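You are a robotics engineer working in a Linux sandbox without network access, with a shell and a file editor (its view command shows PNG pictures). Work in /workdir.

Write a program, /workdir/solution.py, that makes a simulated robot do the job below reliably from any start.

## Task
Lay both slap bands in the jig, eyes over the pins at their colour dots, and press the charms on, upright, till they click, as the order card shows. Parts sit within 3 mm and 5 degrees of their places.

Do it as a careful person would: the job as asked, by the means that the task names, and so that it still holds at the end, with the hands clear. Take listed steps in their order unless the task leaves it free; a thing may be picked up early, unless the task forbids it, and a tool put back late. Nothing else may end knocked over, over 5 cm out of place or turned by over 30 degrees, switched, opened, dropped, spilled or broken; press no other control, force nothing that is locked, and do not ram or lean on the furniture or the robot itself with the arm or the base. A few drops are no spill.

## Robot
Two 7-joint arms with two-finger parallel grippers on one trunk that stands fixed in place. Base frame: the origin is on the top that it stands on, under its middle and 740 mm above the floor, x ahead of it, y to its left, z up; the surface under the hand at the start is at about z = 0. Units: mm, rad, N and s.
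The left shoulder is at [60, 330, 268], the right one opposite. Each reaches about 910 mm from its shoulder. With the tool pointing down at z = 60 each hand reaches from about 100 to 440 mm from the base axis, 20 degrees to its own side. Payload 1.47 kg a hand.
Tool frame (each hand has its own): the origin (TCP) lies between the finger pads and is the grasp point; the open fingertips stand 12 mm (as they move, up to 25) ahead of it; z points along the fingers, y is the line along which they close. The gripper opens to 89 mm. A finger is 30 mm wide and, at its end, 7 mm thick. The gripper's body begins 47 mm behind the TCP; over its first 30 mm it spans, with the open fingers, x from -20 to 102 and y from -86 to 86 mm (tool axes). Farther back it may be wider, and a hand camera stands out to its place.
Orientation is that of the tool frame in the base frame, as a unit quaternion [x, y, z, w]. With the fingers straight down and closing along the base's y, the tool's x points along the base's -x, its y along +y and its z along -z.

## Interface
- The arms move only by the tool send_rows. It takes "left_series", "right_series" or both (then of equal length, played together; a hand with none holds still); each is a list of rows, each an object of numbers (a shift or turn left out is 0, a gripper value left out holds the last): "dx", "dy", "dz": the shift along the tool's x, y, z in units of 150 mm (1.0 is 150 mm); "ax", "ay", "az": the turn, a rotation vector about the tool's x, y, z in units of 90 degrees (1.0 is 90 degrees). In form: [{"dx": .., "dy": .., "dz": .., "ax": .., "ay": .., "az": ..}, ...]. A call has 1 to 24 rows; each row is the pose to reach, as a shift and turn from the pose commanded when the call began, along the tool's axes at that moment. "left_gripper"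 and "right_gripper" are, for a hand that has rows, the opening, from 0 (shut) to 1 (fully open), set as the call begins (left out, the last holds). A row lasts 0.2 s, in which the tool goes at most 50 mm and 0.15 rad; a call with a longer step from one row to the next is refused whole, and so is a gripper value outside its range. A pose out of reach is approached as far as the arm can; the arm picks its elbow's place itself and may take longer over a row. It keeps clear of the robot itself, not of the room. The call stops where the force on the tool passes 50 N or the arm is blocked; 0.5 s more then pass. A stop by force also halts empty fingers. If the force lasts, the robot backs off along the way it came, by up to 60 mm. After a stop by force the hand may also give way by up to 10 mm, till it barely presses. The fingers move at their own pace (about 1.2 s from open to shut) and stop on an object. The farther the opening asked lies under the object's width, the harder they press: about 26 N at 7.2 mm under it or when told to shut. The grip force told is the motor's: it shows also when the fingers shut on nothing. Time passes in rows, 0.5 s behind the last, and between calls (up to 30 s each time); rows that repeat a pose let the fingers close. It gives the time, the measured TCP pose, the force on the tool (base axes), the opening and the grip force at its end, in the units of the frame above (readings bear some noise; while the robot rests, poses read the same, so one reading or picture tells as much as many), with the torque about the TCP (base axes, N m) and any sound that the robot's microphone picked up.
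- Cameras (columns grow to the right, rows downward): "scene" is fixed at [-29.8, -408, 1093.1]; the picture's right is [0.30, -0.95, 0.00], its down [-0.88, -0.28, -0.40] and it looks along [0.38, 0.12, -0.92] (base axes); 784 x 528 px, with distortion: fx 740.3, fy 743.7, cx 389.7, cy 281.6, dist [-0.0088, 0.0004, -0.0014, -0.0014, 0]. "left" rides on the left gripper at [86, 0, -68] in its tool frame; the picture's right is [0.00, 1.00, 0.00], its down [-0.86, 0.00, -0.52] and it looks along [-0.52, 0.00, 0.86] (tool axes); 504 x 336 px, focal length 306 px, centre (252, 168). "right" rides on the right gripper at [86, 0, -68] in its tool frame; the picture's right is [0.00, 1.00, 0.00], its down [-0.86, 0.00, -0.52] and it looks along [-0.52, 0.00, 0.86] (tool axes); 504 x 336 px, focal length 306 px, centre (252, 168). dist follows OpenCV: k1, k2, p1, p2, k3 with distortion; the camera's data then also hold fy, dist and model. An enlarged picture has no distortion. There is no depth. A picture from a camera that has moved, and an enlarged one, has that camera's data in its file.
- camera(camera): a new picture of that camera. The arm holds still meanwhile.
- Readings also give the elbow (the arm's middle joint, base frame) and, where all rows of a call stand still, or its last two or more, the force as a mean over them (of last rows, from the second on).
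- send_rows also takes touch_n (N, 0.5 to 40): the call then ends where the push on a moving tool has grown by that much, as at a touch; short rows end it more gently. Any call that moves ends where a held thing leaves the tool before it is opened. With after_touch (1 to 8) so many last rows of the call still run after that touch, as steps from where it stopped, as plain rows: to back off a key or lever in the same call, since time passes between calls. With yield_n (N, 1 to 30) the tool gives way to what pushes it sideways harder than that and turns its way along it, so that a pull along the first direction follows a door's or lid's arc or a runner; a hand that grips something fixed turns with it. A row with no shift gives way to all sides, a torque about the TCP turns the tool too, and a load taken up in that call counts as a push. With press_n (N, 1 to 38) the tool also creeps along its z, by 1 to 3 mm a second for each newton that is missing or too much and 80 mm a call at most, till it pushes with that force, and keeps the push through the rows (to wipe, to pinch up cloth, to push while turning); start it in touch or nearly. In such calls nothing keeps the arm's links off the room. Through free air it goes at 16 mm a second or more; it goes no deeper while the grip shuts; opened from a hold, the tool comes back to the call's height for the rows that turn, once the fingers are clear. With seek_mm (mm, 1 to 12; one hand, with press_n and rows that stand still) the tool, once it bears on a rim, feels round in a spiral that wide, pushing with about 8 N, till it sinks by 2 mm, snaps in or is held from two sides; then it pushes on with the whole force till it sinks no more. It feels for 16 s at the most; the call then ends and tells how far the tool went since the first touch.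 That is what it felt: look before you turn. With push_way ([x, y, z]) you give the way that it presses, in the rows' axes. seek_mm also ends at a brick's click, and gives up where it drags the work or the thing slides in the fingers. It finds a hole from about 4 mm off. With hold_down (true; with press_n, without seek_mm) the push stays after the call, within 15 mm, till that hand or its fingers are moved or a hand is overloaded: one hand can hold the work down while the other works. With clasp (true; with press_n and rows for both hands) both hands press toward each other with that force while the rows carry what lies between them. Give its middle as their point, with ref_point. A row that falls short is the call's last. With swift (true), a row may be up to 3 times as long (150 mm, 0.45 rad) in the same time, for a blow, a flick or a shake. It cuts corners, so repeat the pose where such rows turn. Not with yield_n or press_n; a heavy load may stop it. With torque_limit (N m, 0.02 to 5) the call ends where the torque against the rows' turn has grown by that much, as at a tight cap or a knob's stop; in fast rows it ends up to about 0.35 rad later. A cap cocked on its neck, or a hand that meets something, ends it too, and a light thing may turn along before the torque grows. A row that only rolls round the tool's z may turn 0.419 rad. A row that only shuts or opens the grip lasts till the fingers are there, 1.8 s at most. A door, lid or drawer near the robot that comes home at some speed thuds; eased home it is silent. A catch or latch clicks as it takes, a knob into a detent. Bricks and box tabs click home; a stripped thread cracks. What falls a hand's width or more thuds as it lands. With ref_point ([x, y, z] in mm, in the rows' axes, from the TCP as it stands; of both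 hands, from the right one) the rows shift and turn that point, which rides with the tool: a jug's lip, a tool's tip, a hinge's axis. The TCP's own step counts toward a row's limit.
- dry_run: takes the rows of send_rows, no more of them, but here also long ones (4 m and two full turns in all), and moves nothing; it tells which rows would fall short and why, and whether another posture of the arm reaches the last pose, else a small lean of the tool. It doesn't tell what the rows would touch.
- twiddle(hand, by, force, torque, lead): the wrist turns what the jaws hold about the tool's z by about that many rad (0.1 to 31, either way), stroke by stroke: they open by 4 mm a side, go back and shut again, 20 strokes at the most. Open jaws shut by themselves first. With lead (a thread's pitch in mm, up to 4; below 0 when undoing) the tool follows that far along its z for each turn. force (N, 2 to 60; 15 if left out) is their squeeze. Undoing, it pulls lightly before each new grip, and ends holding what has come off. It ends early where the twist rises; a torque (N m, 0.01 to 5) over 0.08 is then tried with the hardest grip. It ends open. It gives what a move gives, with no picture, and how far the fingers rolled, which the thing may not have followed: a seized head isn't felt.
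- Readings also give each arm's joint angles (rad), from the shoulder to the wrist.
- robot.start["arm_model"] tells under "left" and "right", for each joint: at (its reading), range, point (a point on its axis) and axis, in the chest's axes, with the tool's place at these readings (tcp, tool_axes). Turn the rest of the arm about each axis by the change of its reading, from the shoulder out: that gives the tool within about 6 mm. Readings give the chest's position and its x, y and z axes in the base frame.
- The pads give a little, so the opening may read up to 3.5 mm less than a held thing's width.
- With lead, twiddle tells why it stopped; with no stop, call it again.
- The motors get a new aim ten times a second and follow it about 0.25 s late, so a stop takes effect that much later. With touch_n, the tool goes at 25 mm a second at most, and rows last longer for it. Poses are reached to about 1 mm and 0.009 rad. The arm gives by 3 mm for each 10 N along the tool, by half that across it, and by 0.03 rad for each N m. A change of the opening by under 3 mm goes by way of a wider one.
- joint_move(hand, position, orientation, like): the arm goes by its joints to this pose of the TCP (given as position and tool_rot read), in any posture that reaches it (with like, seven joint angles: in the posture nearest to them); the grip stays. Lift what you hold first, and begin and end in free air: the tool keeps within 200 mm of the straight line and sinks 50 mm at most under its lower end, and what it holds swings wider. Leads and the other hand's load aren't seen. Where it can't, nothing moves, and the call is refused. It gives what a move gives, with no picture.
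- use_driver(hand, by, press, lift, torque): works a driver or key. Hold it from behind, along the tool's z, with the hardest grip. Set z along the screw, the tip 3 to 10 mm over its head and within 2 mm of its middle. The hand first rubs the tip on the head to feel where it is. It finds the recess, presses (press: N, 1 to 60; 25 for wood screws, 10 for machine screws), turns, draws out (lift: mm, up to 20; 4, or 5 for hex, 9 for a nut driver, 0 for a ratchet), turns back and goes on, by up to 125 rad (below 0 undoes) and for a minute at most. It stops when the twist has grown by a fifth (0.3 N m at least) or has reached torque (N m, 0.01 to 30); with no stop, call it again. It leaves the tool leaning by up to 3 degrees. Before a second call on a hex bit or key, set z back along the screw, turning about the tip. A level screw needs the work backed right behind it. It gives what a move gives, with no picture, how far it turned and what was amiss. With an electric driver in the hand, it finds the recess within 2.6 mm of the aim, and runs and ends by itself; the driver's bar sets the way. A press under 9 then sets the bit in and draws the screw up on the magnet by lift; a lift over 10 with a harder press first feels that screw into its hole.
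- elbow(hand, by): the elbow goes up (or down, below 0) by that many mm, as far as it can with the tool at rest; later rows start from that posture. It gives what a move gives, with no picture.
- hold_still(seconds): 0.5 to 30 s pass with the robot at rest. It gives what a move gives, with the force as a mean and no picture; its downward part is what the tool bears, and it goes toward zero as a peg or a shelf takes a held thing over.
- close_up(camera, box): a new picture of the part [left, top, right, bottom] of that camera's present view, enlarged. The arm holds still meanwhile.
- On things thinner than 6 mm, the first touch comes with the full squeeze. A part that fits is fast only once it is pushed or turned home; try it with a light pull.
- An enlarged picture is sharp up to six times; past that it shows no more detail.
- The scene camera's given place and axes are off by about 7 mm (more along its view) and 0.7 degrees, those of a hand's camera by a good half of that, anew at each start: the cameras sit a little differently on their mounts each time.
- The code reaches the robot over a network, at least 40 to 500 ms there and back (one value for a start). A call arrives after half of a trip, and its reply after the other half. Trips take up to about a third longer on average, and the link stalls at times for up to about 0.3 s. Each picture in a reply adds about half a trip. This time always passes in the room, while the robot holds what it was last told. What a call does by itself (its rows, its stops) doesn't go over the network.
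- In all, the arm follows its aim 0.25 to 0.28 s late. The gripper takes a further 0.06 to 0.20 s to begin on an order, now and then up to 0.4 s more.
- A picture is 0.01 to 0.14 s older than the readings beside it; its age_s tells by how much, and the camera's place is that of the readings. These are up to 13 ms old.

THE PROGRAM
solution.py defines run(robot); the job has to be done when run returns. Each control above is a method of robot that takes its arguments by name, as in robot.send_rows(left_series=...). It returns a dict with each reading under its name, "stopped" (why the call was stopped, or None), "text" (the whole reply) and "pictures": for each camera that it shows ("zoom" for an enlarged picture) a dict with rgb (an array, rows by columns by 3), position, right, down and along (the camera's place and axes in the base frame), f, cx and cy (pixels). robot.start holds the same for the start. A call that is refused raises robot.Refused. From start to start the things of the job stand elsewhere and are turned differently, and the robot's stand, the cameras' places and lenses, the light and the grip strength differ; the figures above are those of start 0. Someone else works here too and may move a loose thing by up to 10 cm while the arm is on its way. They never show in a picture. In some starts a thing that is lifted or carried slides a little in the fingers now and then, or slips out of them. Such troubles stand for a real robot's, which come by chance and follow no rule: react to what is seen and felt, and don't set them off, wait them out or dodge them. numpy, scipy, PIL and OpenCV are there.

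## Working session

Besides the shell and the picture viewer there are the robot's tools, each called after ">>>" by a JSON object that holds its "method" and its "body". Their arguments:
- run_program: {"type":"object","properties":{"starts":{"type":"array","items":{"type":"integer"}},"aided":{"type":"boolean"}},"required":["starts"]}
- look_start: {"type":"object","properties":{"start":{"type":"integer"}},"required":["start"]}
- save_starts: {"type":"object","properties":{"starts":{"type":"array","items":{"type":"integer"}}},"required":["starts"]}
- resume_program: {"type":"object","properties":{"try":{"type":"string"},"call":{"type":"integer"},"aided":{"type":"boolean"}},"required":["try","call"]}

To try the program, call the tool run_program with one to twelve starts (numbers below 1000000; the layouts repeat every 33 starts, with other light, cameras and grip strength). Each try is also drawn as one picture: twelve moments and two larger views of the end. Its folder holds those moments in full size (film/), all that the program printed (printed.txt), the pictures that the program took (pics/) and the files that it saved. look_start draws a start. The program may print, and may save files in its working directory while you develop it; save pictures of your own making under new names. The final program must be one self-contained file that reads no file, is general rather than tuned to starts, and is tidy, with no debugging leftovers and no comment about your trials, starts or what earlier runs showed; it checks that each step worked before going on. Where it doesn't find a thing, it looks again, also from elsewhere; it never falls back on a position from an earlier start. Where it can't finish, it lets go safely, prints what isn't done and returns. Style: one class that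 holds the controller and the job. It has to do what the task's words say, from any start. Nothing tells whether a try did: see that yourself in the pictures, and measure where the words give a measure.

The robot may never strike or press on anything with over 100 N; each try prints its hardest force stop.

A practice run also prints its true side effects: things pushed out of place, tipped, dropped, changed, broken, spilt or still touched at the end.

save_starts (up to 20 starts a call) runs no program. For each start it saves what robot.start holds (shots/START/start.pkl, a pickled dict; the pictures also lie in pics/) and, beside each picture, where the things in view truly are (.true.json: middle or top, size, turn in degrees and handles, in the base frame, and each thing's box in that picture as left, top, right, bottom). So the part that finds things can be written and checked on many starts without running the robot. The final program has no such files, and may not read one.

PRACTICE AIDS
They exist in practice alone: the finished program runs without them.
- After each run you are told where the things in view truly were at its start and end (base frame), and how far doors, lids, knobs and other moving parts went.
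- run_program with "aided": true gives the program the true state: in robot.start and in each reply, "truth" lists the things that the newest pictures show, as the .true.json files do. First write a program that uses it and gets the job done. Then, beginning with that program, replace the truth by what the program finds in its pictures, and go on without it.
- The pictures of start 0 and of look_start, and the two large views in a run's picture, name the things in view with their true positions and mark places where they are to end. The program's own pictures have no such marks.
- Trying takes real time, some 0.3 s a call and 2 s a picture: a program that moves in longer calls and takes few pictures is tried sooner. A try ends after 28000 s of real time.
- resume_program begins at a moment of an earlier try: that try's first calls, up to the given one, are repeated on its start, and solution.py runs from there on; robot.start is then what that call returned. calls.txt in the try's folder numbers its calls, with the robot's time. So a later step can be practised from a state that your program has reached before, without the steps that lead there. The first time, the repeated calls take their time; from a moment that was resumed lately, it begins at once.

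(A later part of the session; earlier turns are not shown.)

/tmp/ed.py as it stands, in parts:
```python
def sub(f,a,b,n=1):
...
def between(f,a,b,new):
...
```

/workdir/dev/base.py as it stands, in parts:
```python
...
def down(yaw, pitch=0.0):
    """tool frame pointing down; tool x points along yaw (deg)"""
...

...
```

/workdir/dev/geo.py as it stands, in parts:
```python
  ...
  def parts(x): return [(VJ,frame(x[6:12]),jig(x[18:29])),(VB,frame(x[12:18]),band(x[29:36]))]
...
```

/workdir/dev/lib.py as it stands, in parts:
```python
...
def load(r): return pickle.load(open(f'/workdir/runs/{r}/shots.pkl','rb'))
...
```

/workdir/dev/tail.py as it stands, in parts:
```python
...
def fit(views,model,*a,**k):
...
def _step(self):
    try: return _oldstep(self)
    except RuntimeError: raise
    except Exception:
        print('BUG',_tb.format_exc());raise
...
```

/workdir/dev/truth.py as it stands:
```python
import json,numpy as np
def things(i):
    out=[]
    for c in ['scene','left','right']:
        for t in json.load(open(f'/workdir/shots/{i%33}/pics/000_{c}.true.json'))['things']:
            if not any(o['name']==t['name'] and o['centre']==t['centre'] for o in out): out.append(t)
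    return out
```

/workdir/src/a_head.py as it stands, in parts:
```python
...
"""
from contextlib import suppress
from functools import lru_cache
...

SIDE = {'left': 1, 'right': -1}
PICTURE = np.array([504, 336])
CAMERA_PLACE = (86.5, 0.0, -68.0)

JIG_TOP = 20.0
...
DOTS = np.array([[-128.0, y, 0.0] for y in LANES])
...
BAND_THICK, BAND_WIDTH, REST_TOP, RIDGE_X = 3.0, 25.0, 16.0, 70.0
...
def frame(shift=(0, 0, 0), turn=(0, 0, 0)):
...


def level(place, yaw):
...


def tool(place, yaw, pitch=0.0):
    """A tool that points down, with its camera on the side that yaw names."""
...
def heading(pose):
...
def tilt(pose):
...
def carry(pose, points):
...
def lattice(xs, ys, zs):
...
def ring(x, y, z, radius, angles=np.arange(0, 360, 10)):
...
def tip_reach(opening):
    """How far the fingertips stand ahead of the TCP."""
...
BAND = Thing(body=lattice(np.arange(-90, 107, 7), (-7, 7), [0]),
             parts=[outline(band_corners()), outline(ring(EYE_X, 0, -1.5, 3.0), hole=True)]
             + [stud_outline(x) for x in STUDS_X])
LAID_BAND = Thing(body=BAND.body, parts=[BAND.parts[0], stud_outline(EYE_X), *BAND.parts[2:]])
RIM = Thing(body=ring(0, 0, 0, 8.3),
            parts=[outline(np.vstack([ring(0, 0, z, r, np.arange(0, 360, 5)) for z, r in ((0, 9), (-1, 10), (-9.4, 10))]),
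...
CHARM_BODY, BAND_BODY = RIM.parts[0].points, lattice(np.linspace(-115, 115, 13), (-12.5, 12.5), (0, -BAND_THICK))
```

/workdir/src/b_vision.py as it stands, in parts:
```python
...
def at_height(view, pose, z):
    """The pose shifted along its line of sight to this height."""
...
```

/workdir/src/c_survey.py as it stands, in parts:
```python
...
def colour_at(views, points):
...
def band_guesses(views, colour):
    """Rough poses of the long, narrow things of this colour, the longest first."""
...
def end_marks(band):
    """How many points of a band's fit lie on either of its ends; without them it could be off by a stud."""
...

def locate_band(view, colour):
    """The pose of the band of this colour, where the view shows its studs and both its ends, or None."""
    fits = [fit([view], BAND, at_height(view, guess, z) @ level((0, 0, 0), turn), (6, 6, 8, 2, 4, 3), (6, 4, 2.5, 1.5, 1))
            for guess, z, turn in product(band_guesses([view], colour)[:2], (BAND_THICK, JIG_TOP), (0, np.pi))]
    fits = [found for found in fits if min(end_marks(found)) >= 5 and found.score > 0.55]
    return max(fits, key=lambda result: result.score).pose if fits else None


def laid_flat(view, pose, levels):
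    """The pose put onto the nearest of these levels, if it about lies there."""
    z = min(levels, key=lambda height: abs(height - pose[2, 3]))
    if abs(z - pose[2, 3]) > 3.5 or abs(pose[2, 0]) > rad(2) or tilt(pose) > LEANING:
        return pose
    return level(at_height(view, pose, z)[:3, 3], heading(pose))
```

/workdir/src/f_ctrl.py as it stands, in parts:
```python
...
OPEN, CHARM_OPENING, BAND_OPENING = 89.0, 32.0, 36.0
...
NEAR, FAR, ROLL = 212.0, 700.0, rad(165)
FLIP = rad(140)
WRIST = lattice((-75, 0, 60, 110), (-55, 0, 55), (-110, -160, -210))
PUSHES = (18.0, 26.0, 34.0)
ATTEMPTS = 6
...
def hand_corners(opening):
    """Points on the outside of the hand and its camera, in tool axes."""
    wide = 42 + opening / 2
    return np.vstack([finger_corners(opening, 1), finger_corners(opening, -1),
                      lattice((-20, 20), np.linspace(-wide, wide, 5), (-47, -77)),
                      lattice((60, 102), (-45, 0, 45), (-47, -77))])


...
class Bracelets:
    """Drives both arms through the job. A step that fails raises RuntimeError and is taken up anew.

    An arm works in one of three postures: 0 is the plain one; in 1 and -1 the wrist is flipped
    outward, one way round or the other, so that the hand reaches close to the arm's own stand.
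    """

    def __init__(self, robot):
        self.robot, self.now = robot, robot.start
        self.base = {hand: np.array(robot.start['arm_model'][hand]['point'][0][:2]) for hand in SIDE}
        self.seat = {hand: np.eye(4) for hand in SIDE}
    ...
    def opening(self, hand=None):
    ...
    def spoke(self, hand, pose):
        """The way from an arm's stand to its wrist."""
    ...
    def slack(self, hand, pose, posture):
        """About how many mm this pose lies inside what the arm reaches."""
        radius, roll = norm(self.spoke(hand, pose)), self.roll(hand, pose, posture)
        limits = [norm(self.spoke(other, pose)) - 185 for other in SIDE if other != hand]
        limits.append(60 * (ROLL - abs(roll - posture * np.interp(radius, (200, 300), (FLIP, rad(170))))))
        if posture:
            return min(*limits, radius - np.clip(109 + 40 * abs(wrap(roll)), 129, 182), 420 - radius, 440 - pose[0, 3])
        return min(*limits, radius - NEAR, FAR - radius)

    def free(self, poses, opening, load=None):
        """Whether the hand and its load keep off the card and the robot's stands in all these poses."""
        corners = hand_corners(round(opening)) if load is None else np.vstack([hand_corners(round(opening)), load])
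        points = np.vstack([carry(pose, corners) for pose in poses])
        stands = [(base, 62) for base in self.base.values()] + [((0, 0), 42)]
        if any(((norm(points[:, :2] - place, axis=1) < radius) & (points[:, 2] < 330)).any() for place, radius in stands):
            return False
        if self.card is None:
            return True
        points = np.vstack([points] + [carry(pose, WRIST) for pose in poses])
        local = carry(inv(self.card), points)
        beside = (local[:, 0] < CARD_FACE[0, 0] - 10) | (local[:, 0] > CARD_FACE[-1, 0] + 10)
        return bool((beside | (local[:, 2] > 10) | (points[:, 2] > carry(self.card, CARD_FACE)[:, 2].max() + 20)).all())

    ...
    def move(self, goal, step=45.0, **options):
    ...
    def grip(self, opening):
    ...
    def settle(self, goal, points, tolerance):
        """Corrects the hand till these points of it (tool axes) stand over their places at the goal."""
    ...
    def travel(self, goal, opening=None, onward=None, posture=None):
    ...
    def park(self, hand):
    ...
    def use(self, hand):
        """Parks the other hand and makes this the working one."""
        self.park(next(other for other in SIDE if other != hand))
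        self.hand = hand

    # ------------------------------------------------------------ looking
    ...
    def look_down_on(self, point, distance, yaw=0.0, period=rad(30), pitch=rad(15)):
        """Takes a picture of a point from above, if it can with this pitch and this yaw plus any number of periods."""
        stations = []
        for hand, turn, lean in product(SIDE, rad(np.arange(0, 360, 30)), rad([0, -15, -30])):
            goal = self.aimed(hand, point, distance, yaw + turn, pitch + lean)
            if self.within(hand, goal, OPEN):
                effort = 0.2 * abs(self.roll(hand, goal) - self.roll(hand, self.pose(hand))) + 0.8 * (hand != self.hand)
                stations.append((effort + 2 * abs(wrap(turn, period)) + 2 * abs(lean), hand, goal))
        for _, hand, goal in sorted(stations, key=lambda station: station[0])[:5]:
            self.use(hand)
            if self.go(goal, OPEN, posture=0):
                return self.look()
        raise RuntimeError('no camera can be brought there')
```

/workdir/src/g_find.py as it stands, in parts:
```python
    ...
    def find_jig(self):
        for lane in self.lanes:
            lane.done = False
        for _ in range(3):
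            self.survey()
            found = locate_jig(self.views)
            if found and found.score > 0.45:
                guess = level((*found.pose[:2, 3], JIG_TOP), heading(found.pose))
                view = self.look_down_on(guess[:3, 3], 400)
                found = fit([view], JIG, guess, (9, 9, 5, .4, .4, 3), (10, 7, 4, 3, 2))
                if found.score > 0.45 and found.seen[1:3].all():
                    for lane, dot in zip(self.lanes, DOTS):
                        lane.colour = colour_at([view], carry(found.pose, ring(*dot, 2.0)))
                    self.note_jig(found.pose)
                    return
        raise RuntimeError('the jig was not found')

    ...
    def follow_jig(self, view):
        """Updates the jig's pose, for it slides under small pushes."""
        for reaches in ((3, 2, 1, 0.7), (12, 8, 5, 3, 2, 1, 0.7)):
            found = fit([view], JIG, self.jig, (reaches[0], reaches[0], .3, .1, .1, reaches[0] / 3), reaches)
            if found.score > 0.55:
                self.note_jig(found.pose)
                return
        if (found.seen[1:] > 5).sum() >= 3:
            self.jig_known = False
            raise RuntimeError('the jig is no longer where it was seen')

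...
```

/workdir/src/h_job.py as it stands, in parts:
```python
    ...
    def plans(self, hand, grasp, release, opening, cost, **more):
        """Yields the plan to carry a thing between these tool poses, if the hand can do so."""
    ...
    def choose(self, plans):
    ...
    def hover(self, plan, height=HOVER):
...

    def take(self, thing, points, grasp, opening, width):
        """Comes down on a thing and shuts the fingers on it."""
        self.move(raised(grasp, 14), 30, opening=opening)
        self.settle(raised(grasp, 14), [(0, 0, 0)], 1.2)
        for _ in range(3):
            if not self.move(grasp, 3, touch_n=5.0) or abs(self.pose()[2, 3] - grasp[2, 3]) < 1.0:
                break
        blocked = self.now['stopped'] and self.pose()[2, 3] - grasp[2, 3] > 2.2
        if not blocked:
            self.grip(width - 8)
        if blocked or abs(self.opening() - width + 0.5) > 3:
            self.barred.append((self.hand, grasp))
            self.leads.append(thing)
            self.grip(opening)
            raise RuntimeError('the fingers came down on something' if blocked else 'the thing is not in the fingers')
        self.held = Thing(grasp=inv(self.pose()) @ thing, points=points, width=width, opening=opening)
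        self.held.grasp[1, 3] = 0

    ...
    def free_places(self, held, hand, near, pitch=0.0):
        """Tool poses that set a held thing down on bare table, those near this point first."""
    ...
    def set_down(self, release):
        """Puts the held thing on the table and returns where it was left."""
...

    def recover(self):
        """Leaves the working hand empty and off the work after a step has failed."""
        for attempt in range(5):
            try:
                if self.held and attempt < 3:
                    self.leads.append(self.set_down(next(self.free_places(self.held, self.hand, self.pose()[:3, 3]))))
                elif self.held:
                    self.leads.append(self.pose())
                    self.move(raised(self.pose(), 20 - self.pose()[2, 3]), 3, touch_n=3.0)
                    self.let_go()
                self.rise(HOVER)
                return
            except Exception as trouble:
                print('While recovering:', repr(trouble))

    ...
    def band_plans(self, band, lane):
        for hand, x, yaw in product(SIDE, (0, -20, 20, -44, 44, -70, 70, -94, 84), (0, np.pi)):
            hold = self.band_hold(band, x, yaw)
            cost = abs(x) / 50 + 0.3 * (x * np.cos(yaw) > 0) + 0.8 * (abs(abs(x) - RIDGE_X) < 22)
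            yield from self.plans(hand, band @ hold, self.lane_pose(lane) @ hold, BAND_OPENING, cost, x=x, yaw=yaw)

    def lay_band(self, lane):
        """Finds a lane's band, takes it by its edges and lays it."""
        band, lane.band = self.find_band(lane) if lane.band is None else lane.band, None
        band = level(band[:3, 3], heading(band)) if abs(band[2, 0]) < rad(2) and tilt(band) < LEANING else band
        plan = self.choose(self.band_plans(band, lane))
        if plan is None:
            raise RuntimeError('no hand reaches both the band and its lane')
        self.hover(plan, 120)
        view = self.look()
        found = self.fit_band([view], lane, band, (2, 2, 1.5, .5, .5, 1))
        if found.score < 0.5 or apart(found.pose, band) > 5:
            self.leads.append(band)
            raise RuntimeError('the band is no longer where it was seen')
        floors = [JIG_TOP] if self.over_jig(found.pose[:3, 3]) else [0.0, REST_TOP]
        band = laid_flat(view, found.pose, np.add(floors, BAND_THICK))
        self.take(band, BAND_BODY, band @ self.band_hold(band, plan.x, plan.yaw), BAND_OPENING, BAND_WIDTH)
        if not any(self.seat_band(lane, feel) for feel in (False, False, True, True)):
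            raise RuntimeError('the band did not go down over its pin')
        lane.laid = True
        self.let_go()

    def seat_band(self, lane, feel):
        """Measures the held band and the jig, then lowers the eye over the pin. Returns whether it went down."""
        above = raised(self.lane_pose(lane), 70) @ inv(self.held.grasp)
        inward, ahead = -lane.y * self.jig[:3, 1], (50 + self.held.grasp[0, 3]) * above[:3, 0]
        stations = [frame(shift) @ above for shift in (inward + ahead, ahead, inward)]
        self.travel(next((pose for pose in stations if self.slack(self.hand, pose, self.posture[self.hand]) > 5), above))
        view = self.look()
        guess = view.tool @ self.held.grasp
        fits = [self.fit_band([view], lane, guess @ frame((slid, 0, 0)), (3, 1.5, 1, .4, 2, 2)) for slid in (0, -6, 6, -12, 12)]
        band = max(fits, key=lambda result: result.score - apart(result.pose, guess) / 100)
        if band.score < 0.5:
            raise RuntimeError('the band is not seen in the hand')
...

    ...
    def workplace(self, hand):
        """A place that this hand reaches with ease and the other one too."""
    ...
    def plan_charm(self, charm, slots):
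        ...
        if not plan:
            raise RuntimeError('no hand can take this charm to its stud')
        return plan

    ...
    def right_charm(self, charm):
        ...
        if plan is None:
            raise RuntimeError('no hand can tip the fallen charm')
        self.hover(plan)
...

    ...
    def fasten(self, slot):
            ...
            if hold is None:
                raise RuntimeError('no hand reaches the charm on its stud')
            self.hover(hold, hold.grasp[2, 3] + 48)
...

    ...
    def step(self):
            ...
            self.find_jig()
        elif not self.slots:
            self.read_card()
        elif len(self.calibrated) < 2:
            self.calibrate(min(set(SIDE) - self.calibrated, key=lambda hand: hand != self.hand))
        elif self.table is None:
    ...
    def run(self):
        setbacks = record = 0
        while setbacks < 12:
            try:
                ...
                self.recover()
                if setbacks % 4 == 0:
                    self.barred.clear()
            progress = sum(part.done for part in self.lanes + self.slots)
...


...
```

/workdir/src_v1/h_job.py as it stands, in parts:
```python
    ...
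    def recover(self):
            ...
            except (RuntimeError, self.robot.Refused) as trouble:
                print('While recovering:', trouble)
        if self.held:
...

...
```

>>> {"method": "run_program", "body": {"starts": [23]}}

```text
start 23: the program ran to its end; ended at 250 s after 419 calls; force stops 0; side effects: none; picture: runs/023_start23/film.png
truly, at the start (base frame, mm): band jig middle [303.0, -250.0, 14.0], turned -90.0 degrees; slap band middle [102.0, 20.0, 18.0], turned -79.0 degrees; slap band middle [152.0, -519.0, 18.0], turned -122.0 degrees; heart charm middle [367.0, -662.0, 12.0], turned 144.0 degrees; letter m charm middle [522.0, 172.0, 5.0], turned 122.0 degrees; letter a charm middle [408.0, -587.0, 12.0], turned -94.0 degrees; letter m charm middle [378.0, 124.0, 12.0], turned 96.0 degrees; letter a charm middle [282.0, -605.0, 5.0], turned -126.0 degrees; letter n charm middle [438.0, -118.0, 5.0], turned 175.0 degrees; heart charm middle [443.0, -449.0, 5.0], turned -60.0 degrees; star charm middle [310.0, 60.0, 12.0], turned -58.0 degrees; letter b charm middle [240.0, -653.0, 5.0], turned -91.0 degrees; letter r charm middle [447.0, 90.0, 5.0], turned 129.0 degrees; letter a charm middle [341.0, -545.0, 12.0], turned -68.0 degrees; letter v charm middle [310.0, 112.0, 12.0], turned -64.0 degrees; letter o charm middle [314.0, -491.0, 12.0], turned 19.0 degrees
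truly, at the end (base frame, mm): band jig middle [303.0, -250.0, 14.0], turned -90.0 degrees; slap band middle [102.0, 20.0, 18.0], turned -79.0 degrees; slap band middle [152.0, -519.0, 18.0], turned -122.0 degrees; heart charm middle [367.0, -662.0, 12.0], turned 144.0 degrees; letter m charm middle [522.0, 172.0, 5.0], turned 122.0 degrees; letter m charm middle [378.0, 124.0, 12.0], turned 96.0 degrees; letter a charm middle [282.0, -605.0, 5.0], turned -126.0 degrees; letter n charm middle [438.0, -118.0, 5.0], turned 175.0 degrees; star charm middle [310.0, 60.0, 12.0], turned -58.0 degrees; letter b charm middle [240.0, -653.0, 5.0], turned -91.0 degrees; letter r charm middle [447.0, 90.0, 5.0], turned 129.0 degrees; letter v charm middle [310.0, 112.0, 12.0], turned -64.0 degrees; star charm middle [287.0, -16.0, 12.0], turned -136.0 degrees; letter p charm middle [366.0, 10.0, 12.0], turned -36.0 degrees; beading board middle [338.0, 61.0, 4.0], turned -89.0 degrees; band rest middle [102.0, 20.0, 8.0], turned -79.0 degrees
{'range': [[-3.05, 3.05], [-2.02, 2.06], [-3.05, 3.05], [-0.05, 3.16], [-3.05, 3.05], [-1.66, 3.11], [-3.05, 3.05]]}
skip 135
True
True [350.8, 69.7, 218.5] [1.587, -0.799, -1.496, 2.756, 1.279, 0.805, -2.609] None
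True
True [351.4, -71.0, 163.2] [0.161, 0.19, -0.115, 2.684, 1.62, 1.581, -2.873] None
True [348.8, 11.4, 217.7] th: 36.3
right_gripper_force: 0.0
right_joint angles: [0.161, 0.19, -0.115, 2.684, 1.62, 1.581, -2.871]
right_elbow: [165.0, -317.4, 543.4]
left joints allow a turn about the tool's z of: [2.269, -5.76]
chest position: [0.1, 0.2, 268.0]
chest axes: [[1.0, 0.0, 0.0], [0.0, 1.0, 0.0], [0.0, 0.0, 1.0]]
True [349.9, -11.5, 161.8] 36.3
right_gripper_force: 0.1
right_joint angles: [0.262, 0.211, -0.003, 2.655, 1.817, 1.504, -2.873]
right_elbow: [169.0, -303.4, 544.7]
right joints allow a turn about the tool's z of: [5.934, -0.175]
chest position: [0.1, 0.2, 268.0]
chest axes: [[1.0, 0.0, 0.0], [0.0, 1.0, 0.0], [0.0, 0.0, 1.0]]
```

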